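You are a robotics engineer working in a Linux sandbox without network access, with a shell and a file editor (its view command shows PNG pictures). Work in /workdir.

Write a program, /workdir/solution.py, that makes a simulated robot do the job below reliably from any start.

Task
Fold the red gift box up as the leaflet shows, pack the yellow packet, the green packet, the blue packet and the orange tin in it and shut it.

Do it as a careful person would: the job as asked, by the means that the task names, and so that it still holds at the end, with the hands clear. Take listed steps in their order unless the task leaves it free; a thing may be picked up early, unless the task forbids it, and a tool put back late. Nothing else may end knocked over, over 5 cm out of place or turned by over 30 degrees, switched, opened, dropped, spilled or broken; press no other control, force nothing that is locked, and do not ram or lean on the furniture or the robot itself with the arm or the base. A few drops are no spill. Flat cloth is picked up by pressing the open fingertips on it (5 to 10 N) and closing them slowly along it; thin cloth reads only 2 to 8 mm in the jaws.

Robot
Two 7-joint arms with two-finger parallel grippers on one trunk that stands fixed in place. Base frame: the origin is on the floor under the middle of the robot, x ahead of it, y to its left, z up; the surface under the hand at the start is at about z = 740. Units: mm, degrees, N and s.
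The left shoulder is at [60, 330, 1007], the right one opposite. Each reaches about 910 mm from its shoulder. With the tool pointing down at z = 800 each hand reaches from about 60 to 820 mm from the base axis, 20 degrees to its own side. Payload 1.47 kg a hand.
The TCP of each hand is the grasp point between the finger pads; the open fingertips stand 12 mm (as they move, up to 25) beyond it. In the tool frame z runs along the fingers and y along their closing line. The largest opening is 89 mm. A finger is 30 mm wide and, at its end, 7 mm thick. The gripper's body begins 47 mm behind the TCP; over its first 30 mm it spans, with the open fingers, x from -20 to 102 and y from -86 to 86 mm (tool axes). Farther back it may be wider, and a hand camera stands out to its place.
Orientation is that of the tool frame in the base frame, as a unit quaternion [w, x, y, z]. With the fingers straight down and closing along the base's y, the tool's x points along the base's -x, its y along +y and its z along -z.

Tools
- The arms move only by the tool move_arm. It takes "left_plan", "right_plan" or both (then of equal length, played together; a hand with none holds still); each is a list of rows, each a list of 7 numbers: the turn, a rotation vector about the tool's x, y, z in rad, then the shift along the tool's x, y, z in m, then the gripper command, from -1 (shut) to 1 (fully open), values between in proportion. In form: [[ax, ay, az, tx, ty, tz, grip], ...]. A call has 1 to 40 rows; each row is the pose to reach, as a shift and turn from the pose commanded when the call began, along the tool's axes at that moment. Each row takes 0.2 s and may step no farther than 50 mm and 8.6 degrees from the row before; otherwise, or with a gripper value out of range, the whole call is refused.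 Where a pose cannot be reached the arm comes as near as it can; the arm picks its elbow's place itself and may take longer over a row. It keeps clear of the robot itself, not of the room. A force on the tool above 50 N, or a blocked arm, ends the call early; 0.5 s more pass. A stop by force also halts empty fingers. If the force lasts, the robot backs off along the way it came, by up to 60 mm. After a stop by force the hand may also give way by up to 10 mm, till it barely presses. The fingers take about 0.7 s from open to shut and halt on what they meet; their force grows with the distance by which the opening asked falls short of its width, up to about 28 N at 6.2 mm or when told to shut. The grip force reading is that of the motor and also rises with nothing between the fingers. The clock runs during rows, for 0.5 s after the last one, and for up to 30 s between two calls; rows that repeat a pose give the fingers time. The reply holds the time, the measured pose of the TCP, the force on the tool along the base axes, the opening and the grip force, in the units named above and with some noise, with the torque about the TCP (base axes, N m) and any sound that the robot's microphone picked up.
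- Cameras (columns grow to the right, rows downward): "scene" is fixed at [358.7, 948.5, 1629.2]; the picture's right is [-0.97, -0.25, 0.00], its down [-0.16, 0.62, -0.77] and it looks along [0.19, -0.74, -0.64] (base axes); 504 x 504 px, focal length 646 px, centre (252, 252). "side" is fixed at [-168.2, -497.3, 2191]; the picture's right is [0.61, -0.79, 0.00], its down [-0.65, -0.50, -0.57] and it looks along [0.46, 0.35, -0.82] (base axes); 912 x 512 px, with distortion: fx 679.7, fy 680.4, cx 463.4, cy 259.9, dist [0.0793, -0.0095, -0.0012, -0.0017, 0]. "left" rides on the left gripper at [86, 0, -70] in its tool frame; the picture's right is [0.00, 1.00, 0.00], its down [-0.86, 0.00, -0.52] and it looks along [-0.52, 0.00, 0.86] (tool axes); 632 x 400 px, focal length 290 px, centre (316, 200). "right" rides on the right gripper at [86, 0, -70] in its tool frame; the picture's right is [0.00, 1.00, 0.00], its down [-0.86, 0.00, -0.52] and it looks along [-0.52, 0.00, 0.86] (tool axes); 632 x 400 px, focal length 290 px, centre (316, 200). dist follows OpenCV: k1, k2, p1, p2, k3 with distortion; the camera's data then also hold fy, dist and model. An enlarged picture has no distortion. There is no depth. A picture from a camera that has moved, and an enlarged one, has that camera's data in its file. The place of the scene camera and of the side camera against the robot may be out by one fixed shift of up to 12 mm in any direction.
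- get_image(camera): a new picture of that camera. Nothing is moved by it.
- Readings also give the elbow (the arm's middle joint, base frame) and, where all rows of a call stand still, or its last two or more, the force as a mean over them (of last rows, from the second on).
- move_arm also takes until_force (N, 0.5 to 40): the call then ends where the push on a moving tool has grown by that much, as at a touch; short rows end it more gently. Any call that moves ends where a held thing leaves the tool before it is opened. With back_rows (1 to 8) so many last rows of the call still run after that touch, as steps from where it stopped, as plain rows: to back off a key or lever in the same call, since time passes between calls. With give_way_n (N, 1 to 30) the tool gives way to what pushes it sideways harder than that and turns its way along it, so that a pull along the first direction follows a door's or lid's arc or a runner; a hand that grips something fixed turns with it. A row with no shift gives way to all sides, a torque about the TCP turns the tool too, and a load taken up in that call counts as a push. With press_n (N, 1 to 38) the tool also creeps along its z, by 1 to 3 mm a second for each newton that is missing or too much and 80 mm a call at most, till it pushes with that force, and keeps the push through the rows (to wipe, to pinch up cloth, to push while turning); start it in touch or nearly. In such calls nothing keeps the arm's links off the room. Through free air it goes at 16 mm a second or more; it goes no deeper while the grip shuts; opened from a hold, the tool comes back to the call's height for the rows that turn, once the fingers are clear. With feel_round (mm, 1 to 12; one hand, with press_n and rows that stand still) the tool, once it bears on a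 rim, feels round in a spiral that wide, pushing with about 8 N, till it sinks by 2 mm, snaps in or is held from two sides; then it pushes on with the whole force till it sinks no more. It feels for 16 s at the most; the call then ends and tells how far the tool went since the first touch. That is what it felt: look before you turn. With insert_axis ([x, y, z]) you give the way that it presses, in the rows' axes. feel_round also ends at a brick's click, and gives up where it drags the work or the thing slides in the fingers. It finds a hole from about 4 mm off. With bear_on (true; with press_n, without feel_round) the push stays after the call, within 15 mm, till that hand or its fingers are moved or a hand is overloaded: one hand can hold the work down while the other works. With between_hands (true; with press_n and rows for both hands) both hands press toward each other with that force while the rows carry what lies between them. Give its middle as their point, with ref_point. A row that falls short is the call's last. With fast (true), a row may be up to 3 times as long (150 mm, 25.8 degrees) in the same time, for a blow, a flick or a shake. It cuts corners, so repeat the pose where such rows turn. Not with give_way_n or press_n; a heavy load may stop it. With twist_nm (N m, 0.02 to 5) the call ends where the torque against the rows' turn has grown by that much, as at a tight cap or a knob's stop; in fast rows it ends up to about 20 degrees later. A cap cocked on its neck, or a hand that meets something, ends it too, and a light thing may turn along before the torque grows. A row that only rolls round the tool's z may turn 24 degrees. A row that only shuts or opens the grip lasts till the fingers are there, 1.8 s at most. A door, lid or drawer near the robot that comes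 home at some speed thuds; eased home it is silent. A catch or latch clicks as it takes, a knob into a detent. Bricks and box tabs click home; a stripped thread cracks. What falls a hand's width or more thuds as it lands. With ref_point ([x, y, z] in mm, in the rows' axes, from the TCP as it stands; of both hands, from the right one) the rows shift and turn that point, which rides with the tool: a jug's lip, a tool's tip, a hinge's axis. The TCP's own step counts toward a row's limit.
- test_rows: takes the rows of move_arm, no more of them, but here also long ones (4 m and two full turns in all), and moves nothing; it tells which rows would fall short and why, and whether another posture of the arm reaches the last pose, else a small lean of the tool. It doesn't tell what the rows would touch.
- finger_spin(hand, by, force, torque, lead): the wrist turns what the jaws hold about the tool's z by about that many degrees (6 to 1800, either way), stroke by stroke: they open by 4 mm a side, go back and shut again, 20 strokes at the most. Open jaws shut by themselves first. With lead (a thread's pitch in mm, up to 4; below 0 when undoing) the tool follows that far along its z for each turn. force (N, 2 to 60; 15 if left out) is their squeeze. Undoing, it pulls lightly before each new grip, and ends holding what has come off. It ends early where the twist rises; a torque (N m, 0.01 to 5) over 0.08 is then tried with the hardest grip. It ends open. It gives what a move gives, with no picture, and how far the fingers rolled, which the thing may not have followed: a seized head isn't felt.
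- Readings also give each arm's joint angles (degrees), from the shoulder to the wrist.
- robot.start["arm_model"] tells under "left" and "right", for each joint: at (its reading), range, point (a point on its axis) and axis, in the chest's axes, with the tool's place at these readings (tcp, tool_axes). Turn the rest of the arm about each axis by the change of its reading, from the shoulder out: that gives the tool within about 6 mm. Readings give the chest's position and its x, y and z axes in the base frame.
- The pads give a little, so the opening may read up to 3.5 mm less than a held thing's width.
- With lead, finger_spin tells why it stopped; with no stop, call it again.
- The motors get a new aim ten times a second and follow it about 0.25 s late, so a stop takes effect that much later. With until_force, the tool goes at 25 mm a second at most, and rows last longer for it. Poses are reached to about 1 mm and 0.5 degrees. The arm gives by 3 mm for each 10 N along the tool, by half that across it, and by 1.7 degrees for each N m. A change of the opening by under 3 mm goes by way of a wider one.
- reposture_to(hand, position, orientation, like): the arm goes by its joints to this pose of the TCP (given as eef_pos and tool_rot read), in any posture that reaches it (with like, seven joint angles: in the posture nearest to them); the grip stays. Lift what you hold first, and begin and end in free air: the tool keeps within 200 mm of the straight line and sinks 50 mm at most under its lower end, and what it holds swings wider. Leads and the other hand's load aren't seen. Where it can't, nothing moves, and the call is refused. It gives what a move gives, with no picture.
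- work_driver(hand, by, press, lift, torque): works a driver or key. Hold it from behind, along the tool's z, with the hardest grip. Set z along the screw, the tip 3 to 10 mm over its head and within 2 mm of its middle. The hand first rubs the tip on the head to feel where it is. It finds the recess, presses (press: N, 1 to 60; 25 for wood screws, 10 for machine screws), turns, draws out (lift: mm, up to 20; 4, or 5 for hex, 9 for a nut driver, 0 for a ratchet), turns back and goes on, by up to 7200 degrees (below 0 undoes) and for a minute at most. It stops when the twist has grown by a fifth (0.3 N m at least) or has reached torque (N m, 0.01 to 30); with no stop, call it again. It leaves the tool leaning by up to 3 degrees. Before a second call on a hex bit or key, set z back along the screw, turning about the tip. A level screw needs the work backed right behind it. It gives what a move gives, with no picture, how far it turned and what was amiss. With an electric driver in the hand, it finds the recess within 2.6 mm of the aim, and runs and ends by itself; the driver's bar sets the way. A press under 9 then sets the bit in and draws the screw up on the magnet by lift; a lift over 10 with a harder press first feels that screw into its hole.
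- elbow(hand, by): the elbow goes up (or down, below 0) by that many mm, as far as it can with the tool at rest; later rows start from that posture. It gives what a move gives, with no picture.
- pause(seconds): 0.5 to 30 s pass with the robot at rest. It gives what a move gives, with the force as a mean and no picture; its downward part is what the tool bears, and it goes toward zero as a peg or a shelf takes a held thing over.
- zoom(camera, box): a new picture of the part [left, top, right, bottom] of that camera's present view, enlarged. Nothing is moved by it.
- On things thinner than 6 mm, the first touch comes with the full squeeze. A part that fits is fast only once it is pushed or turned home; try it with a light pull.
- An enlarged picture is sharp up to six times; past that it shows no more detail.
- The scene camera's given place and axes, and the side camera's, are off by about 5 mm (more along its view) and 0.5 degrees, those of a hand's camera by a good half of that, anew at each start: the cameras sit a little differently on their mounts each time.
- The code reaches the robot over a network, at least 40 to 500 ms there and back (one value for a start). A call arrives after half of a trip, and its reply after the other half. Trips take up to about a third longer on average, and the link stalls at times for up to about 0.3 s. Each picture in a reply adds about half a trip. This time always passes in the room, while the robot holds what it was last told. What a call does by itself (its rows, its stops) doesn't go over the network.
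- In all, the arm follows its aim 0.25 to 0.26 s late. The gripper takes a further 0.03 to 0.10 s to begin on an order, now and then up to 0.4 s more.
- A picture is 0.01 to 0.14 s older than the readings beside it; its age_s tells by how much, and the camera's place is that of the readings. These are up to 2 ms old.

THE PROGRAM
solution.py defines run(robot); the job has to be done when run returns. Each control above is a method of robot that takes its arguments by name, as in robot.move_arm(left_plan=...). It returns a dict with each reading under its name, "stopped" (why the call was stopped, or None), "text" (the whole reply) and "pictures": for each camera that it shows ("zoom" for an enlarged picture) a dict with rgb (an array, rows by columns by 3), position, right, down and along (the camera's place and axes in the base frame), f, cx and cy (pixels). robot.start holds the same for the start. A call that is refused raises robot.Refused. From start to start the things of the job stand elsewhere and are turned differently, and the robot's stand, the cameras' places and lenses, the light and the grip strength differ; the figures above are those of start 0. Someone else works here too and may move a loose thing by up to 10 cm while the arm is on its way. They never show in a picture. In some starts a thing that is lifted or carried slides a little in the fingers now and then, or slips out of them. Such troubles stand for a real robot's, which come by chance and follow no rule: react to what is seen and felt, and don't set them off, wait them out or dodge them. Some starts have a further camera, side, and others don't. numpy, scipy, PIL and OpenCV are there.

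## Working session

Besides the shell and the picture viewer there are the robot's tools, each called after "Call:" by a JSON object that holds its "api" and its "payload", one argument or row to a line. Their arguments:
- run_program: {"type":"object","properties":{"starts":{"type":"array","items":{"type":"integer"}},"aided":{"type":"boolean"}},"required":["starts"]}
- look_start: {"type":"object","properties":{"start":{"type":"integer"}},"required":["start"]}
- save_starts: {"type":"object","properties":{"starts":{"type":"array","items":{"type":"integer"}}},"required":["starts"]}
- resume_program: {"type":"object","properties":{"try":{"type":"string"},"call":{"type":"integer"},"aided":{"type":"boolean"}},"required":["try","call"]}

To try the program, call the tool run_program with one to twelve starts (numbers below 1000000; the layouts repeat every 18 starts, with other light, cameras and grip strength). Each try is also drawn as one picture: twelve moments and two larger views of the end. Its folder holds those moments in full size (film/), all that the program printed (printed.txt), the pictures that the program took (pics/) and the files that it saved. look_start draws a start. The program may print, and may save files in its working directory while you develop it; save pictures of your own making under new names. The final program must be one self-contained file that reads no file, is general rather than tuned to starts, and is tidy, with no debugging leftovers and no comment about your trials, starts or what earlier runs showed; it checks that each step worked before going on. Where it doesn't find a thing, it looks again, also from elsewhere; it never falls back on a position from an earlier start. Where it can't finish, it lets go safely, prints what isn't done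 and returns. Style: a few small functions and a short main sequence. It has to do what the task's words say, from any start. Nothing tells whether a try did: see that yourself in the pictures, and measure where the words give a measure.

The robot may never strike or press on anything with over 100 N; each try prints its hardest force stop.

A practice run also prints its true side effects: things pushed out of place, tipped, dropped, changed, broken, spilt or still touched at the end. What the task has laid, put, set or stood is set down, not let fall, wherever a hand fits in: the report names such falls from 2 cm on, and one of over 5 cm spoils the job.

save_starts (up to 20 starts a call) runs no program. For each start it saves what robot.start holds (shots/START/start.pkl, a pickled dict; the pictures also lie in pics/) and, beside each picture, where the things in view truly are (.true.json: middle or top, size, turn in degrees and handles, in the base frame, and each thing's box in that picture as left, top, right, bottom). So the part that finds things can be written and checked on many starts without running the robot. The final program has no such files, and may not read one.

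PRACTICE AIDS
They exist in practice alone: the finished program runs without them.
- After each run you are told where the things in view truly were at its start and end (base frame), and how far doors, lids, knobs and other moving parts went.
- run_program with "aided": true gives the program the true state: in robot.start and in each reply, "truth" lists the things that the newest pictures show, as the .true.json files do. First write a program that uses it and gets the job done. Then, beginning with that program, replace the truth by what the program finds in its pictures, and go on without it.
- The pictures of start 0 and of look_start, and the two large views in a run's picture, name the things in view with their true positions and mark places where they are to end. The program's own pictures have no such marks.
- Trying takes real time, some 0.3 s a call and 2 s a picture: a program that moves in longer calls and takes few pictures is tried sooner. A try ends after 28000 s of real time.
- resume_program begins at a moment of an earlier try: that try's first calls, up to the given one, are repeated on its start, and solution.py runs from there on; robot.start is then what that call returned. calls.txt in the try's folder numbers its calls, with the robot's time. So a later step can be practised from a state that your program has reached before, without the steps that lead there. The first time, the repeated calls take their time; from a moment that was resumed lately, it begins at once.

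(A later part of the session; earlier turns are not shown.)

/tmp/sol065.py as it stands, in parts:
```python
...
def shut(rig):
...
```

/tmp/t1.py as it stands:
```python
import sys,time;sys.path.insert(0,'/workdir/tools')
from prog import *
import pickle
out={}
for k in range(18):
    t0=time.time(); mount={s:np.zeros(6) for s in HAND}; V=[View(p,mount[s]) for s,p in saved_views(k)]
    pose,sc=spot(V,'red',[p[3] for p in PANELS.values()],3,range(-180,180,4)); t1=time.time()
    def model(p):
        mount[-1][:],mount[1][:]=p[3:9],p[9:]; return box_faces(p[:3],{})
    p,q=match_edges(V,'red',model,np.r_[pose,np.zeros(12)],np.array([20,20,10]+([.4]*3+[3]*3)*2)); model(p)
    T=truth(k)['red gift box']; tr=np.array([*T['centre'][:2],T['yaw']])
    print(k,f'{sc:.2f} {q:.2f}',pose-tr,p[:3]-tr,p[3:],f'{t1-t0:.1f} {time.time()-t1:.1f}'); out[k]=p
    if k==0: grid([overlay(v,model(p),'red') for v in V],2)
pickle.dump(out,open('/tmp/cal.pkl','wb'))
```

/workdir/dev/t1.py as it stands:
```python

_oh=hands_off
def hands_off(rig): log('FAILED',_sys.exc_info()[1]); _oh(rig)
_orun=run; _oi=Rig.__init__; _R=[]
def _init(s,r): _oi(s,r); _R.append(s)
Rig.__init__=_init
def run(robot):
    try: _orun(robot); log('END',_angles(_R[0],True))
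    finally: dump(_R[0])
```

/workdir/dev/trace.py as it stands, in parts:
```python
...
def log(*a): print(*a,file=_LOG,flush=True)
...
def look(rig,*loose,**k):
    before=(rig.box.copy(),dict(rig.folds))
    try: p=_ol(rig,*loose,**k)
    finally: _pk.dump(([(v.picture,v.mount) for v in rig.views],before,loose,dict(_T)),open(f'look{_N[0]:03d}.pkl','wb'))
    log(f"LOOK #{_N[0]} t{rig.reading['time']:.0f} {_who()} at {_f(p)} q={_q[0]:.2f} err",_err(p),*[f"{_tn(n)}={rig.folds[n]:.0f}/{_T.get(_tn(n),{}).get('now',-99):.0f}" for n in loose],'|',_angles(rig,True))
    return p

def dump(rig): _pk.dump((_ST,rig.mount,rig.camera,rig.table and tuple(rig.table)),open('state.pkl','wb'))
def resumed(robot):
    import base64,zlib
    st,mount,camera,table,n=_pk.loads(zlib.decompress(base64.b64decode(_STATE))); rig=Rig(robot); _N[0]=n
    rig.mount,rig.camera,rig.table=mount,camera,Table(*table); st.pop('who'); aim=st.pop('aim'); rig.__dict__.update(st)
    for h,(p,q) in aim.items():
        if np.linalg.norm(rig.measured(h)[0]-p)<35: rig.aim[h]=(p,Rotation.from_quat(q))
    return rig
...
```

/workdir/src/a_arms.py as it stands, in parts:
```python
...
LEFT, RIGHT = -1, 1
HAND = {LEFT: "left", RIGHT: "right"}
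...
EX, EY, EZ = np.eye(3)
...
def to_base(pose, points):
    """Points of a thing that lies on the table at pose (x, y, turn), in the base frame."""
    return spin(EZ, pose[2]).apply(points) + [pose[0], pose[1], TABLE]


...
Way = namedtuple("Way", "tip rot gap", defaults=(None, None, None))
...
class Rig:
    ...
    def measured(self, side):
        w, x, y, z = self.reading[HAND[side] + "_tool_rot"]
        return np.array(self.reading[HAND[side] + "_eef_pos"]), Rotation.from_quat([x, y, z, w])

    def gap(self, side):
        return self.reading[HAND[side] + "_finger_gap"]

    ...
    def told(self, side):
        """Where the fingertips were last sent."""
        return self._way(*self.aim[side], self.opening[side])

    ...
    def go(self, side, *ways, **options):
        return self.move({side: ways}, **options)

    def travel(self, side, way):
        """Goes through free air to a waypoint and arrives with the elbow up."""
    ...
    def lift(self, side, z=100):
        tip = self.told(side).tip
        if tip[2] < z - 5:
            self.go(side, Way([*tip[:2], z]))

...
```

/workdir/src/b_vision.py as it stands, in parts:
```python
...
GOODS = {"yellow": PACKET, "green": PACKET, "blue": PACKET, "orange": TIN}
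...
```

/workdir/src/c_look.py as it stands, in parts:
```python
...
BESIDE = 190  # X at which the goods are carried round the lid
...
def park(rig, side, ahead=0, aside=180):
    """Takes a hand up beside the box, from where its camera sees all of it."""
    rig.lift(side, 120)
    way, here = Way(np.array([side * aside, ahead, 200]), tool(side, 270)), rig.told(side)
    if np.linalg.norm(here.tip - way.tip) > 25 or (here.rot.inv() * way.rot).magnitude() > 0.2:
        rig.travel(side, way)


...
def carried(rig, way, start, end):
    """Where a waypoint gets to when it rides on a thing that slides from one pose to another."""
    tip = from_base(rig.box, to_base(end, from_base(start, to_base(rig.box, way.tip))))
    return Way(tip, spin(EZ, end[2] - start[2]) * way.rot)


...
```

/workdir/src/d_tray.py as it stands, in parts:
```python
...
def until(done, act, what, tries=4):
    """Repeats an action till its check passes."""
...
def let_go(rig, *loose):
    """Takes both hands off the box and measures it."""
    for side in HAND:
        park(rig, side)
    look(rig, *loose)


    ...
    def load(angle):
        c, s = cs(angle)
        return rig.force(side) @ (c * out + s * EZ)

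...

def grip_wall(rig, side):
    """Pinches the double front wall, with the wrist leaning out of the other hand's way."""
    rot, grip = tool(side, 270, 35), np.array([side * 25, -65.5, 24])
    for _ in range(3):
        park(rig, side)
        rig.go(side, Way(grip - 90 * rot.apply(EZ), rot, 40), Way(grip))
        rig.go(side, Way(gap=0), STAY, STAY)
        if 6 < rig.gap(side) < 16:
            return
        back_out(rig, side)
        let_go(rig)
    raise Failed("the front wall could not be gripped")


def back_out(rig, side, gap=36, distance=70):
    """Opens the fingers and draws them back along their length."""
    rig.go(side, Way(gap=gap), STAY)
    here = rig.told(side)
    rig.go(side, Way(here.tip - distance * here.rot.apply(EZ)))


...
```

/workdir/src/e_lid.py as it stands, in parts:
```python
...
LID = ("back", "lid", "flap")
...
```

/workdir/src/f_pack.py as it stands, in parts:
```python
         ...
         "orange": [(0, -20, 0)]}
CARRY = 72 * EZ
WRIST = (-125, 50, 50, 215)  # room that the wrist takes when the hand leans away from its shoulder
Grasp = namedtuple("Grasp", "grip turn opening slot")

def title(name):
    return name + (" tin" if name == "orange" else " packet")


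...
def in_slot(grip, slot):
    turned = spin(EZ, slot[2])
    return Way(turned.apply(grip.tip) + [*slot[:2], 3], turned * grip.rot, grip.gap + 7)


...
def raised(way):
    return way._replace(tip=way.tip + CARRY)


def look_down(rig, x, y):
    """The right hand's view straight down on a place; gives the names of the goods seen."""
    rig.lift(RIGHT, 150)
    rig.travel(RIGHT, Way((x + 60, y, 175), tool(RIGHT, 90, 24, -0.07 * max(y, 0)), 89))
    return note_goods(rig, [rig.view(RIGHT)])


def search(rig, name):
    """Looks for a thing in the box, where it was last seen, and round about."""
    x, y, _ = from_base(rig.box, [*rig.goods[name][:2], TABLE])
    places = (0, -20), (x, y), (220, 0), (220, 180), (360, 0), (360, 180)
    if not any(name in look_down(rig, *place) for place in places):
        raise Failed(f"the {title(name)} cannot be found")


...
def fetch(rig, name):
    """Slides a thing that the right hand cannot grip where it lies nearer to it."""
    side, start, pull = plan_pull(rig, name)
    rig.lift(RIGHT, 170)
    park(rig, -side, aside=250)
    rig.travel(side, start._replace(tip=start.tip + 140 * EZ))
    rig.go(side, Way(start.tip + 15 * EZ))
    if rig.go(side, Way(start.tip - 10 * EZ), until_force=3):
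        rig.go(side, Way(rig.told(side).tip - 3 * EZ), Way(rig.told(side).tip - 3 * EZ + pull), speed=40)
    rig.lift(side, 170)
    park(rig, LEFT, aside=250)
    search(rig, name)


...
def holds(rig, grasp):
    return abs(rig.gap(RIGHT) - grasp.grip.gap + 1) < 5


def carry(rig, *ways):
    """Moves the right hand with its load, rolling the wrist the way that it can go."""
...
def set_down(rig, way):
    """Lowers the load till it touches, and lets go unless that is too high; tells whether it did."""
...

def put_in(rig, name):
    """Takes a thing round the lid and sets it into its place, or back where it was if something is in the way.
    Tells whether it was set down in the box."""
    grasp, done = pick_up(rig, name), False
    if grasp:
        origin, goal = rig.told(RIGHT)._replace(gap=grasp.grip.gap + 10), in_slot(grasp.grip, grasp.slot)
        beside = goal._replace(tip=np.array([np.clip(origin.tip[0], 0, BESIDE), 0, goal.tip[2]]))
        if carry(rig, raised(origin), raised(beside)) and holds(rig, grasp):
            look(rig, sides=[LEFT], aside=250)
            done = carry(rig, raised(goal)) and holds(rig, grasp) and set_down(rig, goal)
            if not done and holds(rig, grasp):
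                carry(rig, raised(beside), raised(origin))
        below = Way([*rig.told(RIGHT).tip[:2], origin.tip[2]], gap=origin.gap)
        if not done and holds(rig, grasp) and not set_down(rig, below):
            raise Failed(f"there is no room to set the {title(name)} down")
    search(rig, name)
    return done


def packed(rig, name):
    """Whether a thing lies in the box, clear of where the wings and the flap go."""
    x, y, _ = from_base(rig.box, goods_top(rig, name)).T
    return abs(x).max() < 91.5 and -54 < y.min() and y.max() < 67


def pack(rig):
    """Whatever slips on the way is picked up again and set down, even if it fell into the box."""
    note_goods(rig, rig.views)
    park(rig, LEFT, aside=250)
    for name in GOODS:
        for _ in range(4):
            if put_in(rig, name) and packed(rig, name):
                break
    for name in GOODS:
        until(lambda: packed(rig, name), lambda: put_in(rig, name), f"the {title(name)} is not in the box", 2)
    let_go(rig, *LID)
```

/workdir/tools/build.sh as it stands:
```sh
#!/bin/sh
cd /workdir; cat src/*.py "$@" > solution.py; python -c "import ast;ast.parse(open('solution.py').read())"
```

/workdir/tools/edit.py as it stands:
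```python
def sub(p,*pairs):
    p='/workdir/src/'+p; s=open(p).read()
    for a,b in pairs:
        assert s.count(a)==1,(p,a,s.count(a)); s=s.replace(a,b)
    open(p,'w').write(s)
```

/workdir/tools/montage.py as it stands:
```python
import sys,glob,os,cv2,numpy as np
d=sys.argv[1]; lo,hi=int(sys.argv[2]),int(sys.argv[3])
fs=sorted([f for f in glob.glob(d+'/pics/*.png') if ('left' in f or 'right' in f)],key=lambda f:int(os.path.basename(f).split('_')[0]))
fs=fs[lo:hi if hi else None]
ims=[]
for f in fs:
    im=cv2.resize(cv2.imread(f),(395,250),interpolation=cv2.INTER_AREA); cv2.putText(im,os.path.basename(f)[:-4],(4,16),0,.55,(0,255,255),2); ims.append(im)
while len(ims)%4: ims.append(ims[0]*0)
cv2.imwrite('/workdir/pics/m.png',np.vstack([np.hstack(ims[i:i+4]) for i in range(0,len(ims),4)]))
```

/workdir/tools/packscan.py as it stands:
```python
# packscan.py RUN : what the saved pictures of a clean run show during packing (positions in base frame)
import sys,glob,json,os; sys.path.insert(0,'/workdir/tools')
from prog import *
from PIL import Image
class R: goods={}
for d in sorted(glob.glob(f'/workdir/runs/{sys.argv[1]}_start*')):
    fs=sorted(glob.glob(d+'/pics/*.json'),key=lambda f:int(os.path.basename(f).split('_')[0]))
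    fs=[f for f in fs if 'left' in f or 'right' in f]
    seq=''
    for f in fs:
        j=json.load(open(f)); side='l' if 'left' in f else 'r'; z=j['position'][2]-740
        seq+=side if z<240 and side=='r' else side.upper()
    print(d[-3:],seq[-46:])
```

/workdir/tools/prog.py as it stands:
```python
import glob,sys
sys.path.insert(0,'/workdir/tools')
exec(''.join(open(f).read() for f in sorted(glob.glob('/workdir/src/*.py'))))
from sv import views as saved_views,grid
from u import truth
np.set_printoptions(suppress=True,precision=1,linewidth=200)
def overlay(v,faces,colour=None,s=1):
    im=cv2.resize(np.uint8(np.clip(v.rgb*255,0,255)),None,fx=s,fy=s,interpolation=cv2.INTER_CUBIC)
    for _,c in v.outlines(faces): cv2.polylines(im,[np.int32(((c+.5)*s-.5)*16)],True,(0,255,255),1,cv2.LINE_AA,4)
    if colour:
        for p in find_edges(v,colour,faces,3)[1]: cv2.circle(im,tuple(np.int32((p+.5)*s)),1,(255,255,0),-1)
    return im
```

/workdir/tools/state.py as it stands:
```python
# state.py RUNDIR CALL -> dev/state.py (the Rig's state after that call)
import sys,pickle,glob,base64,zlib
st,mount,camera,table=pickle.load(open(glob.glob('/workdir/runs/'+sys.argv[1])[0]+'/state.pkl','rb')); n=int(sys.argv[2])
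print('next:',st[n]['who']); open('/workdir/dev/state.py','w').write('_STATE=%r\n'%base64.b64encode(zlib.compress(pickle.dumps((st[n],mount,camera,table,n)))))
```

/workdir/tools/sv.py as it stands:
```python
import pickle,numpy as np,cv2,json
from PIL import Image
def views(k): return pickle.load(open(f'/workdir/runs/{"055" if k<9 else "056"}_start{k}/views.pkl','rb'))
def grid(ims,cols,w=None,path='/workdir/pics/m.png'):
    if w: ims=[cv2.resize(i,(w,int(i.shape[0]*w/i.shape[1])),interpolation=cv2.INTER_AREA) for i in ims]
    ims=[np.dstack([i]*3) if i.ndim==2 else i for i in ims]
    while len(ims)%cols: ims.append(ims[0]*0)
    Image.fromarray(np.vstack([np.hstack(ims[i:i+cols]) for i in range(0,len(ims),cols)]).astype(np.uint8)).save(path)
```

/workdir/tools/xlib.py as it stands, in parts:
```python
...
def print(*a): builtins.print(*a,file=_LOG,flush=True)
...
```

View /workdir/pics/m.png

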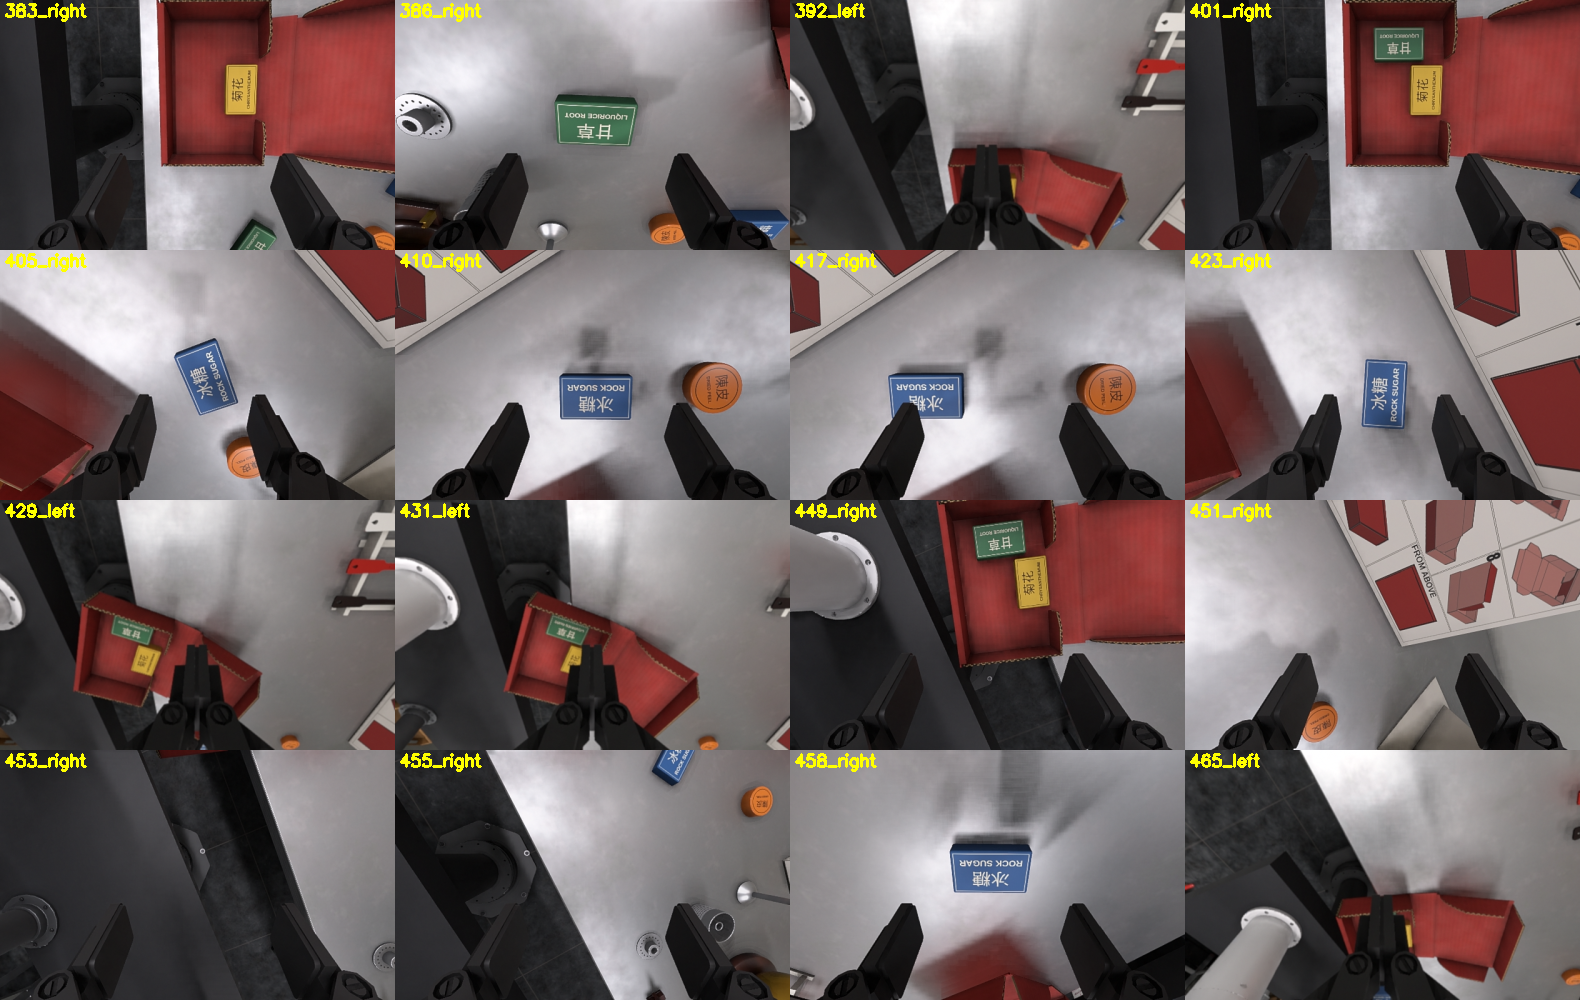

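```bash
cd /workdir; python tools/packscan.py 078 | head -1; python tools/montage.py runs/078_start1009 -35 -11
```

```text
009 LRLLRLLLRLRrLRrRrRrRrLRrLRrRRrLLRrLRrLLRrrrrrR
```

View /workdir/pics/m.png

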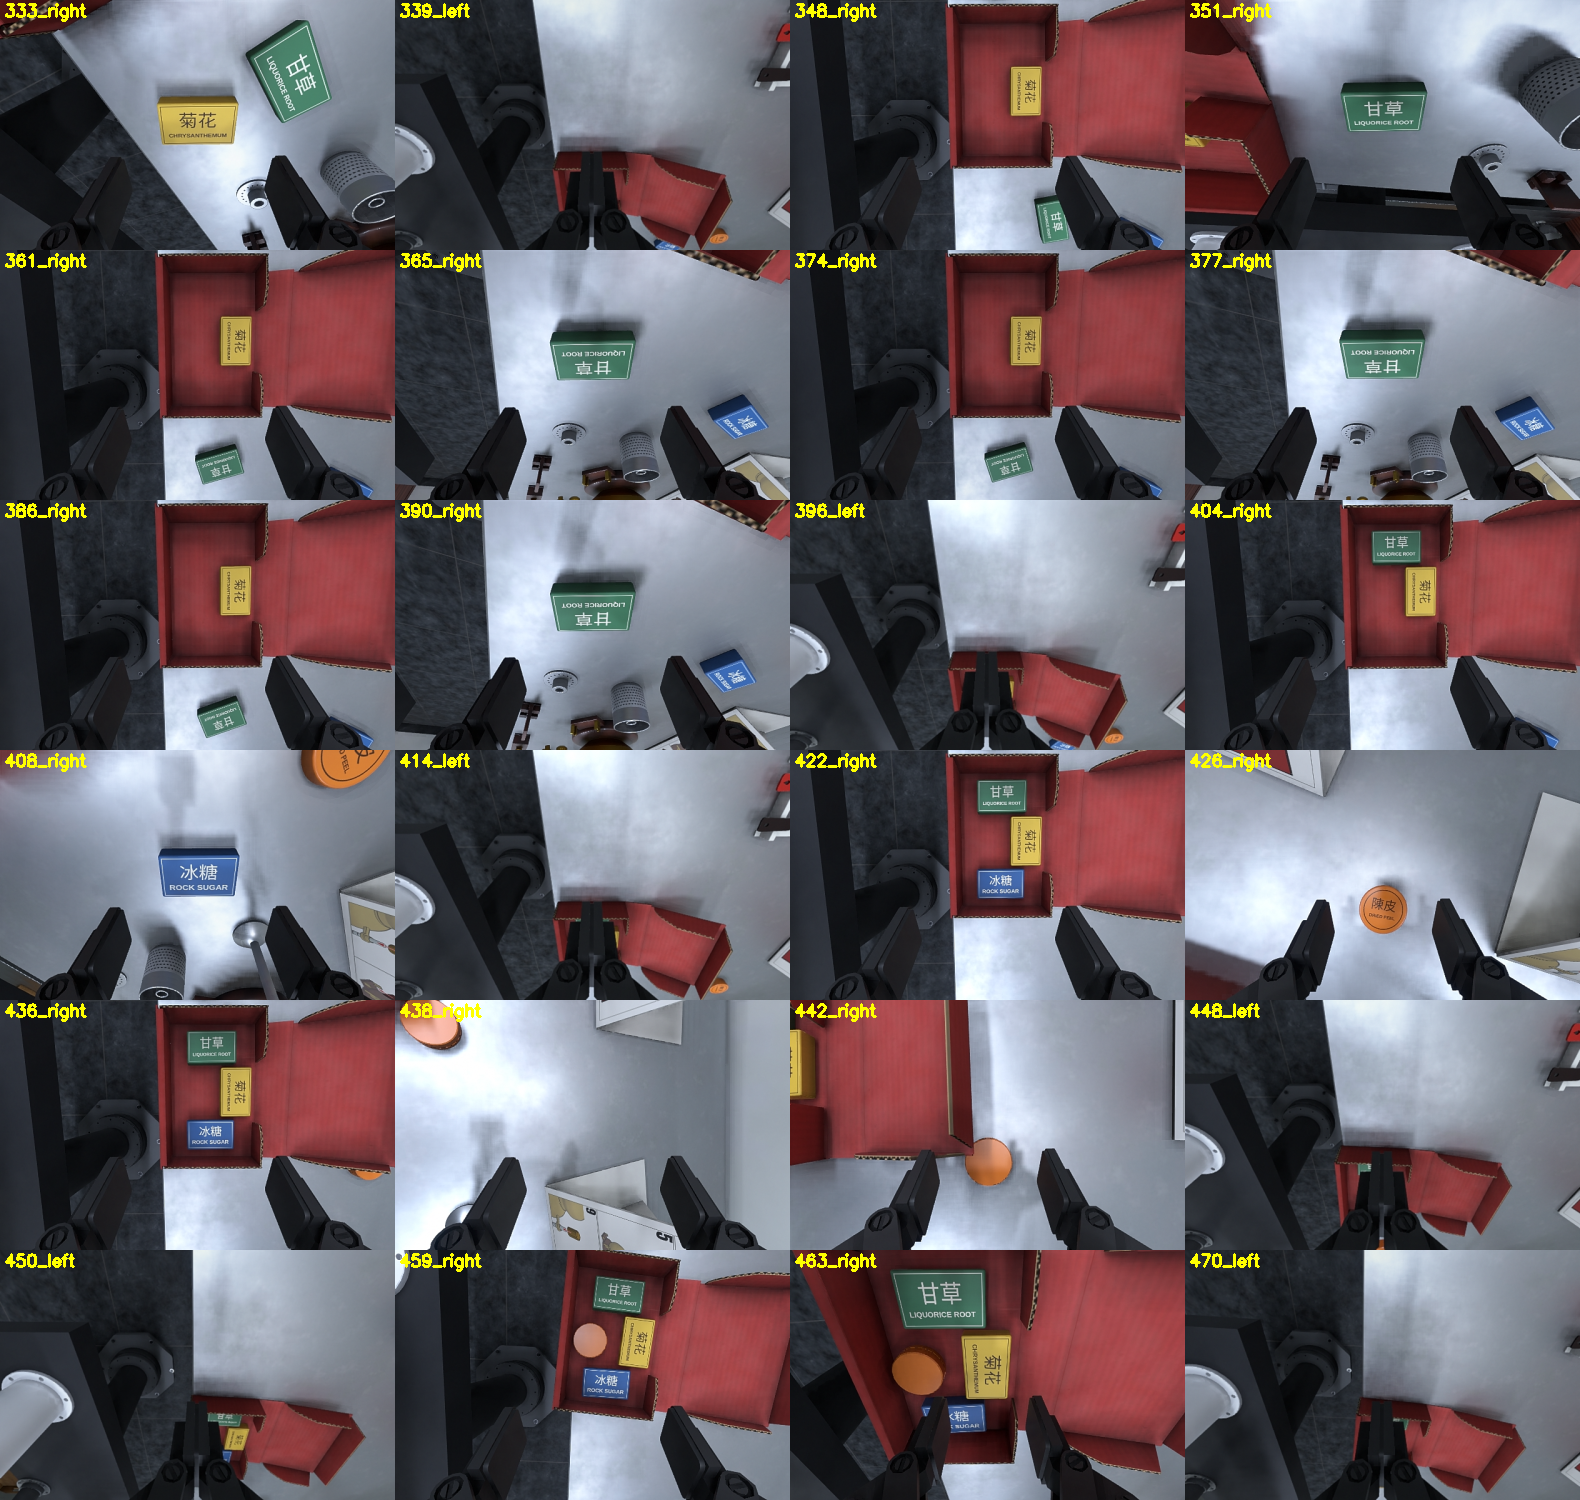

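```bash
cd /workdir; python - <<'E'
import sys; sys.path.insert(0,'/workdir/tools')
from prog import *
import pickle,glob
out=[]
for d in sorted(glob.glob('/workdir/runs/07[034]_start*')):
    st,_,_,table=pickle.load(open(d+'/state.pkl','rb'))
    v=[to_base(s['box'],[(-103,-70,0),(103,-70,0)])[:,0].min()-table[0] for n,s in st.items() if any(k in s['who'] for k in('pick_up','carry','shut_lid'))]
    out.append(f"{table[0]:.0f}:{min(v):.0f}")
print(*out)
E
```

```text
318:25 366:19 318:33 366:14 314:38 318:35 318:31 366:10 266:83 318:21 366:14 314:25 314:22 266:70 218:129 266:75 266:75 266:73 318:22 218:123 266:69 218:117 266:82 314:27 366:4 366:11 314:30 314:21 366:10 366:5
```

```bash
cd /workdir/tools; python - <<'E'
from edit import sub
sub('d_tray.py',
('''def grip_wall(rig, side):''','''def grip_wall(rig, side, z=24):'''),
("np.array([side * 25, -65.5, 24])","np.array([side * 25, -65.5, z])"))
sub('f_pack.py',
('''CARRY = 72 * EZ
''','''CARRY = 72 * EZ
OVER_LID = 165
'''),
('''    rig.lift(RIGHT, 150)
    rig.travel(RIGHT, Way((x + 60''','''    rig.lift(RIGHT, OVER_LID)
    rig.travel(RIGHT, Way((x + 60'''),
('''def search(rig, name):
    """Looks for a thing in the box, where it was last seen, and round about."""
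''','''def check_box(rig):
    rig.lift(RIGHT, OVER_LID)
    look(rig, *LID, sides=[LEFT], aside=250)


def on_table(rig):
    return to_base(rig.box, [(-103, -70, 0), (103, -70, 0)])[:, 0].min() > rig.table.edge - 8


def draw_back(rig):
    """Slides a box that has been pushed over the table's edge back from it."""
    safe = np.array([rig.table.edge + 92, rig.box[1], -90])
    grip_wall(rig, RIGHT, 38)
    rig.go(RIGHT, carried(rig, rig.told(RIGHT), rig.box, safe), speed=60, turn=20)
    rig.box = safe
    back_out(rig, RIGHT)
    check_box(rig)


def search(rig, name):
    """Measures the box anew, and looks for a thing in it, where it was last seen, and round about."""
    check_box(rig)
    until(lambda: on_table(rig), lambda: draw_back(rig), "the box overhangs the table")
'''),
('''    rig.lift(RIGHT, 170)
    park(rig, -side''','''    rig.lift(RIGHT, OVER_LID)
    park(rig, -side'''),
('''    rig.lift(side, 170)
    park(rig, LEFT, aside=250)
    search''','''    rig.lift(side, OVER_LID)
    search'''),
('''        rig.lift(RIGHT, 150)
        rig.travel(RIGHT, planned._replace(tip=planned.tip + 140 * EZ))''','''        rig.lift(RIGHT, OVER_LID)
        rig.travel(RIGHT, planned._replace(tip=planned.tip + 150 * EZ))'''),
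('''def put_in(rig, name):''','''def way_round(origin, goal):
    """Waypoints from where a thing lay, out from under the lid and round it, to beside the tray."""
    x, y, _ = origin.tip
    out = origin._replace(tip=origin.tip + max(BESIDE - x, 0) * (y > 69) * EX)
    beside = goal._replace(tip=np.array([np.clip(out.tip[0], 0, BESIDE), 0, goal.tip[2]]))
    return [way._replace(tip=way.tip + 24 * EZ) for way in (origin, out)] + [raised(out), raised(beside)]


def put_in(rig, name):'''),
('''        origin, goal = rig.told(RIGHT)._replace(gap=grasp.grip.gap + 10), in_slot(grasp.grip, grasp.slot)
        beside = goal._replace(tip=np.array([np.clip(origin.tip[0], 0, BESIDE), 0, goal.tip[2]]))
        if carry(rig, raised(origin), raised(beside)) and holds(rig, grasp):
            look(rig, sides=[LEFT], aside=250)
            done = carry(rig, raised(goal)) and holds(rig, grasp) and set_down(rig, goal)
            if not done and holds(rig, grasp):
                carry(rig, raised(beside), raised(origin))
        below = Way([*rig.told(RIGHT).tip[:2], origin.tip[2]], gap=origin.gap)
''','''        before, origin, goal = rig.box, rig.told(RIGHT), in_slot(grasp.grip, grasp.slot)
        path = way_round(origin, goal)
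        if carry(rig, *path) and holds(rig, grasp):
            look(rig, sides=[LEFT], aside=250)
            done = on_table(rig) and carry(rig, raised(goal)) and holds(rig, grasp) and set_down(rig, goal)
            if not done and holds(rig, grasp):
                carry(rig, *[carried(rig, way, rig.box, before) for way in path[::-1]])
        below = Way([*rig.told(RIGHT).tip[:2], origin.tip[2]], gap=grasp.grip.gap + 10)
'''))
E
cd /workdir; tools/build.sh dev/trace.py dev/t1.py
```

```text
(no output)
```

Call:
{"api": "run_program", "payload": {
  "starts": [1009,777779]
}}

```text
start 1009: the program ran to its end; ended at 871 s after 404 calls; force stops 0; side effects: none; picture: runs/079_start1009/film.png
truly, at the start (base frame, mm): red gift box middle [545.0, 239.0, 741.0], turned -79.0 degrees; yellow packet middle [440.0, 5.0, 749.0], turned -23.0 degrees; red gift box inside top [547.0, 239.0, 743.0], turned -79.0 degrees; green packet middle [526.0, 14.0, 749.0], turned -80.0 degrees; blue packet middle [667.0, -24.0, 749.0], turned -27.0 degrees; orange tin middle [799.0, 19.0, 749.0], turned -82.0 degrees; spreader disc middle [464.0, -130.0, 748.0], turned 90.0 degrees; herb basket middle [569.0, -125.0, 767.0], turned 90.0 degrees; red tea plaque middle [434.0, -240.0, 766.0], turned -90.0 degrees; red gift box right front ear middle [477.0, 96.0, 741.0], turned to -0.0 degrees (shut 90.0, open 0.0); riser stem middle [684.0, -135.0, 822.0], turned 90.0 degrees; red gift box right side middle [570.0, 115.0, 741.0], turned to 0.0 degrees (shut 90.0, open 0.0); red gift box inner wall middle [399.0, 209.0, 741.0], turned to -0.0 degrees (shut 90.0, open 0.0); red gift box wall top middle [426.0, 215.0, 741.0], turned to -0.0 degrees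 (shut 90.0, open 0.0); red gift box front wall middle [453.0, 220.0, 741.0], turned to -0.0 degrees (shut 90.0, open 0.0); red gift box left front ear middle [428.0, 343.0, 741.0], turned to -0.0 degrees (shut 90.0, open 0.0)
truly, at the end (base frame, mm): red gift box middle [444.0, 223.0, 741.0], turned -91.0 degrees; yellow packet middle [480.0, 221.0, 752.0], turned 89.0 degrees; red gift box inside top [446.0, 223.0, 743.0], turned -91.0 degrees; green packet middle [446.0, 284.0, 752.0], turned -1.0 degrees; blue packet middle [442.0, 159.0, 752.0], turned -1.0 degrees; orange tin middle [423.0, 224.0, 752.0], turned 55.0 degrees; red gift box left lid wing middle [449.0, 320.0, 772.0], turned to 90.6 degrees (shut 90.0, open 0.0); red gift box right lid wing middle [446.0, 126.0, 772.0], turned to 89.5 degrees (shut 90.0, open 0.0); red gift box left side middle [445.0, 324.0, 766.0], turned to 89.5 degrees (shut 90.0, open 0.0); red gift box right side middle [442.0, 121.0, 766.0], turned to 89.5 degrees (shut 90.0, open 0.0); red gift box left back ear middle [511.0, 296.0, 766.0], turned to 89.4 degrees (shut 90.0, open 0.0); red gift box left front ear middle [379.0, 296.0, 766.0], turned to 89.6 degrees (shut 90.0, open 0.0); red gift box right front ear middle [377.0, 151.0, 766.0], turned to 89.6 degrees (shut 90.0, open 0.0); red gift box right back ear middle [509.0, 148.0, 766.0], turned to 89.4 degrees (shut 90.0, open 0.0); red gift box lid middle [451.0, 223.0, 791.0], turned to 92.3 degrees (shut 90.0, open 0.0); red gift box wall top middle [378.0, 224.0, 790.0], turned to 91.1 degrees (shut 90.0, open 0.0)
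truly, parts that move: red gift box right front ear turns from 90 (shut) to 0 (open) degrees: -0 at the start, -2 to 146.3 on the way, 89.6 at the end; red gift box right side turns from 90 (shut) to 0 (open) degrees: 0 at the start, 0 to 135.3 on the way, 89.5 at the end; red gift box inner wall turns from 90 (shut) to 0 (open) degrees: -0 at the start, -0 to 108.4 on the way, 88 at the end; red gift box wall top turns from 90 (shut) to 0 (open) degrees: -0 at the start, -0 to 97.5 on the way, 91.1 at the end; red gift box front wall turns from 90 (shut) to 0 (open) degrees: -0 at the start, -0.1 to 90.6 on the way, 89.4 at the end; red gift box left front ear turns from 90 (shut) to 0 (open) degrees: -0 at the start, -1.9 to 145.8 on the way, 89.6 at the end; red gift box left side turns from 90 (shut) to 0 (open) degrees: 0 at the start, 0 to 135.3 on the way, 89.5 at the end; red gift box back wall turns from 90 (shut) to 0 (open) degrees: -0 at the start, -1.7 to 69.1 on the way, 11.1 at the end

start 777779: the program ran to its end; ended at 924 s after 444 calls; force stops 0; side effects: none; picture: runs/079_start777779/film.png
truly, at the start (base frame, mm): red gift box middle [489.0, 142.0, 741.0], turned 28.0 degrees; yellow packet middle [603.0, -162.0, 749.0], turned -1.0 degrees; red gift box inside top [489.0, 143.0, 743.0], turned 28.0 degrees; green packet middle [494.0, -134.0, 749.0], turned -122.0 degrees; blue packet middle [739.0, -23.0, 749.0], turned 71.0 degrees; orange tin middle [700.0, -130.0, 749.0], turned 161.0 degrees; red gift box back wall middle [445.0, 224.0, 741.0], turned to -0.0 degrees (shut 90.0, open 0.0); red gift box left side middle [378.0, 82.0, 741.0], turned to 0.0 degrees (shut 90.0, open 0.0); red gift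 box left back ear middle [334.0, 164.0, 741.0], turned to 0.0 degrees (shut 90.0, open 0.0); red gift box front wall middle [534.0, 59.0, 741.0], turned to -0.0 degrees (shut 90.0, open 0.0); red gift box left front ear middle [423.0, -1.0, 741.0], turned to -0.0 degrees (shut 90.0, open 0.0); red gift box wall top middle [547.0, 35.0, 741.0], turned to -0.0 degrees (shut 90.0, open 0.0); red gift box lid middle [403.0, 302.0, 741.0], turned to -0.0 degrees (shut 90.0, open 0.0); red gift box right side middle [601.0, 202.0, 741.0], turned to 0.0 degrees (shut 90.0, open 0.0); red gift box left lid wing middle [300.0, 250.0, 741.0], turned to 0.0 degrees (shut 90.0, open 0.0); red gift box inner wall middle [560.0, 11.0, 741.0], turned to -0.0 degrees (shut 90.0, open 0.0)
truly, at the end (base frame, mm): red gift box middle [422.0, 119.0, 741.0], turned -88.0 degrees; yellow packet middle [462.0, 123.0, 752.0], turned 92.0 degrees; red gift box inside top [424.0, 119.0, 743.0], turned -88.0 degrees; green packet middle [422.0, 182.0, 752.0], turned -177.0 degrees; blue packet middle [426.0, 59.0, 752.0], turned 2.0 degrees; orange tin middle [404.0, 119.0, 752.0], turned 44.0 degrees; red gift box left lid wing middle [423.0, 216.0, 772.0], turned to 91.8 degrees (shut 90.0, open 0.0); red gift box right lid wing middle [430.0, 24.0, 772.0], turned to 95.7 degrees (shut 90.0, open 0.0); red gift box left side middle [418.0, 221.0, 766.0], turned to 89.5 degrees (shut 90.0, open 0.0); red gift box right side middle [426.0, 17.0, 766.0], turned to 89.5 degrees (shut 90.0, open 0.0); red gift box left back ear middle [485.0, 196.0, 766.0], turned to 89.4 degrees (shut 90.0, open 0.0); red gift box left front ear middle [353.0, 189.0, 766.0], turned to 89.6 degrees (shut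 90.0, open 0.0); red gift box right back ear middle [491.0, 47.0, 766.0], turned to 89.4 degrees (shut 90.0, open 0.0); red gift box right front ear middle [359.0, 44.0, 766.0], turned to 89.6 degrees (shut 90.0, open 0.0); red gift box lid middle [429.0, 119.0, 790.0], turned to 92.6 degrees (shut 90.0, open 0.0); red gift box wall top middle [356.0, 117.0, 790.0], turned to 91.5 degrees (shut 90.0, open 0.0)
truly, parts that move: red gift box back wall turns from 90 (shut) to 0 (open) degrees: -0 at the start, -1.6 to 71.1 on the way, 13.3 at the end; red gift box left side turns from 90 (shut) to 0 (open) degrees: 0 at the start, 0 to 135.8 on the way, 89.5 at the end; red gift box left back ear turns from 90 (shut) to 0 (open) degrees: 0 at the start, -2.7 to 152.3 on the way, 89.4 at the end; red gift box front wall turns from 90 (shut) to 0 (open) degrees: -0 at the start, -0.1 to 90.6 on the way, 89.4 at the end; red gift box left front ear turns from 90 (shut) to 0 (open) degrees: -0 at the start, -2.7 to 150.1 on the way, 89.6 at the end; red gift box wall top turns from 90 (shut) to 0 (open) degrees: -0 at the start, -0 to 97.5 on the way, 91.5 at the end; red gift box lid turns from 90 (shut) to 0 (open) degrees: -0 at the start, -0.5 to 92.6 on the way, 92.6 at the end; red gift box right side turns from 90 (shut) to 0 (open) degrees: 0 at the start, -0.1 to 135.3 on the way, 89.5 at the end
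```

```bash
cd /workdir; sed -n '/GOODS.* pack:/,$p' runs/079_start1009/log.txt | grep -E "^(!!|PLAN|GOODS|LOOK|FAIL)|carry|set_down" | sed 's/<put_in//; s/<<genexpr>//; s/box  *$//' | cut -c1-170 | head -64
```

```text
GOODS #287 t614 pack:1384<run y(217 3) g(206 88) b(239 230) o(195 359)
PLAN yellow tip(0.0 0.0 2.0) w44 lean0 yaw22 open18 slot(0, 37, 180) yaw270 strain 0 0
GOODS #292 t629 pick_up:1303 y(216 3) g(206 87) b(239 228)
  #297 t646 carry:1336 r(191 0 78)F(0 -1 -1)g43  
LOOK #298 t646 put_in:1365<pack at (442 221 -91) q=0.94 err  | 
  #299 t649 carry:1336 r(-1 39 77)F(-1 0 0)g43  
  #300 t653 set_down:1341 r(-0 37 5)F(1 -0 1)g43  box  touch
  #301 t654 set_down:1344 r(-0 37 5)F(0 -0 1)g51  
  #302 t656 set_down:1345 r(0 37 77)F(-1 -0 0)g51  
LOOK #304 t657 check_box:1232<search at (442 222 -91) q=0.96 err  back wall=11/-99 lid=12/-99 lid flap=77/-99 | 
GOODS #307 t665 look_down:1227 y(1 38) g(205 89)
PLAN green tip(0.0 -2.4 5.1) w70 lean12 yaw169 open18 slot(-63, 1, 270) yaw90 strain 0 0
GOODS #310 t671 pick_up:1303 g(206 88)
  #315 t682 carry:1336 r(190 -0 83)F(-0 0 -0)g70  
LOOK #316 t682 put_in:1365<pack at (442 221 -91) q=0.95 err  | 
  #317 t686 carry:1336 r(-65 1 82)F(0 0 -0)g70  
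  #318 t690 set_down:1341 r(-65 2 7)F(-0 -1 -0)g70  box  touch
  #319 t691 set_down:1344 r(-65 1 7)F(-0 0 -1)g77  
  #320 t693 set_down:1345 r(-65 2 79)F(-0 0 0)g77  
LOOK #322 t694 check_box:1232<search at (442 222 -91) q=0.95 err  back wall=11/-99 lid=11/-99 lid flap=77/-99 | 
GOODS #325 t699 look_down:1227 y(1 38) g(-61 2)
PLAN blue tip(0.0 0.0 2.0) w70 lean0 yaw115 open18 slot(63, 1, 270) yaw90 strain 0 0
GOODS #328 t706 pick_up:1303 b(242 229)
!! #333 carry:1336 stopped in row 13 (right hand): the held thing left the tool; the commanded pose is now the measured one
  #333 t717 carry:1336 r(217 114 74)F(-0 0 -1)g58  box  touch
LOOK #335 t718 check_box:1232<search at (442 221 -91) q=0.95 err  back wall=11/-99 lid=12/-99 lid flap=77/-99 | 
GOODS #338 t723 look_down:1227 y(1 38) g(-61 2)
GOODS #340 t727 look_down:1227 b(234 201) o(197 361)
PLAN blue tip(0.0 0.0 2.0) w70 lean0 yaw117 open18 slot(63, 1, 270) yaw90 strain 0 0
GOODS #343 t733 pick_up:1303 b(235 200)
  #348 t744 carry:1336 r(191 2 80)F(1 -1 -1)g70  
LOOK #349 t744 put_in:1365<pack at (442 221 -91) q=0.96 err  | 
  #350 t747 carry:1336 r(62 1 81)F(0 0 0)g70  
  #351 t751 set_down:1341 r(63 1 6)F(-0 0 -0)g70  box  touch
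  #352 t752 set_down:1344 r(64 1 6)F(1 -0 -1)g77  
  #353 t754 set_down:1345 r(62 2 77)F(-0 0 0)g77  
LOOK #355 t756 check_box:1232<search at (442 222 -91) q=0.96 err  back wall=11/-99 lid=12/-99 lid flap=77/-99 | 
GOODS #358 t760 look_down:1227 y(1 37) g(-61 1) b(64 0)
PLAN orange tip(0.0 -6.6 10.2) w50 lean33 yaw169 open18 slot(0, -20, 330) yaw30 strain 0 0
GOODS #362 t768 pick_up:1303 o(197 360)
  #367 t780 carry:1336 r(189 1 87)F(1 1 1)g49  
LOOK #368 t780 put_in:1365<pack at (442 221 -91) q=0.97 err  | 
  #369 t784 carry:1336 r(-5 -27 87)F(-0 0 -1)g49  
  #370 t788 set_down:1341 r(-4 -25 14)F(-0 1 1)g49  box  touch
  #371 t789 set_down:1344 r(-4 -25 14)F(-0 -0 -0)g58  
  #372 t791 set_down:1345 r(-2 -25 85)F(-0 -0 -0)g58  
LOOK #374 t793 check_box:1232<search at (442 221 -91) q=0.97 err  back wall=11/-99 lid=12/-99 lid flap=77/-99 | 
GOODS #377 t798 look_down:1227 y(1 38) g(-62 2) b(65 1) o(-1 -20)
LOOK #381 t806 let_go:690<pack at (442 221 -91) q=0.97 err  back wall=12/-99 lid=12/-99 lid flap=78/-99 | 
LOOK #403 lid q=0.94 [445.1 222.4 -91.   88.   91.3] None None
```

```bash
cd /workdir; python - <<'E'
import glob,os
for d,want in (('078_start1009',range(345,452)),('078_start777779',range(400,432))):
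    d='/workdir/runs/'+d
    calls=[l.split() for l in open(d+'/calls.txt')]
    gi=[c for c in calls if c[-1]=='get_image']
    fs=sorted([os.path.basename(f)[:-4] for f in glob.glob(d+'/pics/*.png')],key=lambda f:int(f.split('_')[0]))
    fs=[f for f in fs if int(f.split('_')[0])>0]
    print(len(gi),len(fs),[f"{f}=#{c[0]}@{c[1]}" for f,c in zip(fs[::-1],gi[::-1]) if int(f.split('_')[0]) in want][::-1])
E
awk '$1>=320 && $1<=336 {printf "%s:%s:%s ", $1,$2,substr($4,1,4)}' runs/078_start1009/calls.txt
```

```text
80 80 ['348_right=#305@655.5', '351_right=#308@661.8', '361_right=#318@680.6', '365_right=#321@686.2', '374_right=#330@700.3', '377_right=#333@705.8', '386_right=#342@719.2', '390_right=#345@724.8', '396_left=#351@739.1', '404_right=#359@757.5', '408_right=#362@763.7', '414_left=#368@774.4', '422_right=#376@788.5', '426_right=#380@796.6', '436_right=#389@812.5', '438_right=#391@817.3', '442_right=#395@824.9', '448_left=#401@835.7', '450_left=#403@839.0']
78 78 ['401_right=#356@740.2', '405_right=#360@747.5', '410_right=#365@756.0', '417_right=#372@766.2', '423_right=#377@775.5', '429_left=#383@787.1', '431_left=#385@789.8']
320:686.0:move 321:686.2:get_ 322:689.2:move 323:690.9:move 324:692.3:move 325:693.9:move 326:695.9:move 327:697.2:move 328:698.5:move 329:700.2:repo 330:700.3:get_ 331:704.4:repo 332:705.6:move 333:705.8:get_ 334:708.7:move 335:710.4:move 336:711.8:move 
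```

```bash
cd /workdir; sed -i 's/        for _ in range(4):\n            if put_in/X/' src/f_pack.py; cd tools; python - <<'E'
from edit import sub
sub('f_pack.py',('''        for _ in range(4):
            if put_in''','''        for _ in range(6):
            if put_in'''))
E
cd ..; cat > dev/t_rest.py <<'E'

def run(robot):
    rig=resumed(robot)
    rig.aim={s:rig.measured(s) for s in HAND}; rig.opening={s:min(rig.gap(s),89) for s in HAND}
    try:
        if 35<rig.gap(RIGHT)<52 or 66<rig.gap(RIGHT)<71 and HOLD:
            log('HOLDING'); rig.opening[RIGHT]-=12; set_down(rig,Way([*rig.told(RIGHT).tip[:2],4],gap=rig.gap(RIGHT)+12))
        for name in TODO[:1]: search(rig,name)
        for name in TODO:
            for _ in range(6):
                if put_in(rig,name) and packed(rig,name): break
        if not TODO: search(rig,'orange')
        for name in GOODS:
            until(lambda: packed(rig, name), lambda: put_in(rig, name), f"the {title(name)} is not in the box", 2)
        let_go(rig,*LID); shut(rig)
    except Failed as e: log('FAILED',e); print(e)
    finally: dump(rig)
E
python tools/state.py 079_start1009 362; echo "TODO=['orange']; HOLD=False" >> dev/state.py; tools/build.sh dev/trace.py dev/state.py dev/t_rest.py
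cat > tools/pk <<'E'
#!/bin/bash
# pk RUN [N]: short log of the packing
grep -E "^(!!|PLAN|GOODS|LOOK|FAIL|HOLD)|carry|set_down|draw_back|grip_wall|fetch" /workdir/runs/$1*/log.txt | sed 's/<put_in//; s/<<genexpr>//; s/box  *$//; s/\/-99//g; s/ err  / /' | cut -c1-150 | head -${2:-40}
E
chmod +x tools/pk
```

```text
next: pick_up:1312<put_in
```

Call:
{"api": "resume_program", "payload": {
  "try": "078_start1009",
  "call": 391
}}

```text
start 1009: the program ran to its end; ended at 1282 s after 201 calls; force stops 0; side effects: none; picture: runs/080_start1009/film.png
truly, at the start (base frame, mm): red gift box middle [545.0, 239.0, 741.0], turned -79.0 degrees; yellow packet middle [440.0, 5.0, 749.0], turned -23.0 degrees; red gift box inside top [547.0, 239.0, 743.0], turned -79.0 degrees; green packet middle [526.0, 14.0, 749.0], turned -80.0 degrees; blue packet middle [667.0, -24.0, 749.0], turned -27.0 degrees; orange tin middle [799.0, 19.0, 749.0], turned -82.0 degrees; spreader disc middle [464.0, -130.0, 748.0], turned 90.0 degrees; herb basket middle [569.0, -125.0, 767.0], turned 90.0 degrees; red tea plaque middle [434.0, -240.0, 766.0], turned -90.0 degrees; red gift box right front ear middle [477.0, 96.0, 741.0], turned to -0.0 degrees (shut 90.0, open 0.0); riser stem middle [684.0, -135.0, 822.0], turned 90.0 degrees; red gift box right side middle [570.0, 115.0, 741.0], turned to 0.0 degrees (shut 90.0, open 0.0); red gift box inner wall middle [399.0, 209.0, 741.0], turned to -0.0 degrees (shut 90.0, open 0.0); red gift box wall top middle [426.0, 215.0, 741.0], turned to -0.0 degrees (shut 90.0, open 0.0); red gift box front wall middle [453.0, 220.0, 741.0], turned to -0.0 degrees (shut 90.0, open 0.0); red gift box left front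 ear middle [428.0, 343.0, 741.0], turned to -0.0 degrees (shut 90.0, open 0.0)
truly, at the end (base frame, mm): red gift box middle [449.0, 223.0, 741.0], turned -91.0 degrees; yellow packet middle [483.0, 224.0, 752.0], turned -91.0 degrees; red gift box inside top [451.0, 223.0, 743.0], turned -91.0 degrees; green packet middle [450.0, 287.0, 752.0], turned 179.0 degrees; blue packet middle [449.0, 160.0, 752.0], turned -1.0 degrees; orange tin middle [429.0, 223.0, 752.0], turned 76.0 degrees; red gift box left lid wing middle [536.0, 337.0, 844.0], turned to -6.0 degrees (shut 90.0, open 0.0); red gift box right lid wing middle [532.0, 107.0, 844.0], turned to -6.0 degrees (shut 90.0, open 0.0); red gift box lid flap middle [496.0, 223.0, 901.0], turned to 79.1 degrees (shut 90.0, open 0.0); red gift box left side middle [451.0, 325.0, 766.0], turned to 89.1 degrees (shut 90.0, open 0.0); red gift box right side middle [448.0, 121.0, 766.0], turned to 89.1 degrees (shut 90.0, open 0.0); red gift box left front ear middle [385.0, 297.0, 766.0], turned to 89.6 degrees (shut 90.0, open 0.0); red gift box lid middle [533.0, 222.0, 841.0], turned to 55.8 degrees (shut 90.0, open 0.0); red gift box left back ear middle [517.0, 297.0, 766.0], turned to 88.6 degrees (shut 90.0, open 0.0); red gift box right front ear middle [382.0, 152.0, 766.0], turned to 89.6 degrees (shut 90.0, open 0.0); red gift box right back ear middle [515.0, 148.0, 766.0], turned to 87.6 degrees (shut 90.0, open 0.0)
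truly, parts that move: red gift box right front ear turns from 90 (shut) to 0 (open) degrees: -0 at the start, -3.8 to 146.9 on the way, 89.6 at the end; red gift box right side turns from 90 (shut) to 0 (open) degrees: 0 at the start, 0 to 136.4 on the way, 89.1 at the end; red gift box inner wall turns from 90 (shut) to 0 (open) degrees: -0 at the start, -0 to 109.1 on the way, 89.2 at the end; red gift box wall top turns from 90 (shut) to 0 (open) degrees: -0 at the start, -0 to 98.1 on the way, 90 at the end; red gift box front wall turns from 90 (shut) to 0 (open) degrees: -0 at the start, -0.1 to 90.6 on the way, 89.4 at the end; red gift box left front ear turns from 90 (shut) to 0 (open) degrees: -0 at the start, -2.1 to 147 on the way, 89.6 at the end; red gift box left side turns from 90 (shut) to 0 (open) degrees: 0 at the start, 0 to 135.4 on the way, 89.1 at the end; red gift box back wall turns from 90 (shut) to 0 (open) degrees: -0 at the start, -1.8 to 47.7 on the way, 47.7 at the end
the lid does not stay shut
```

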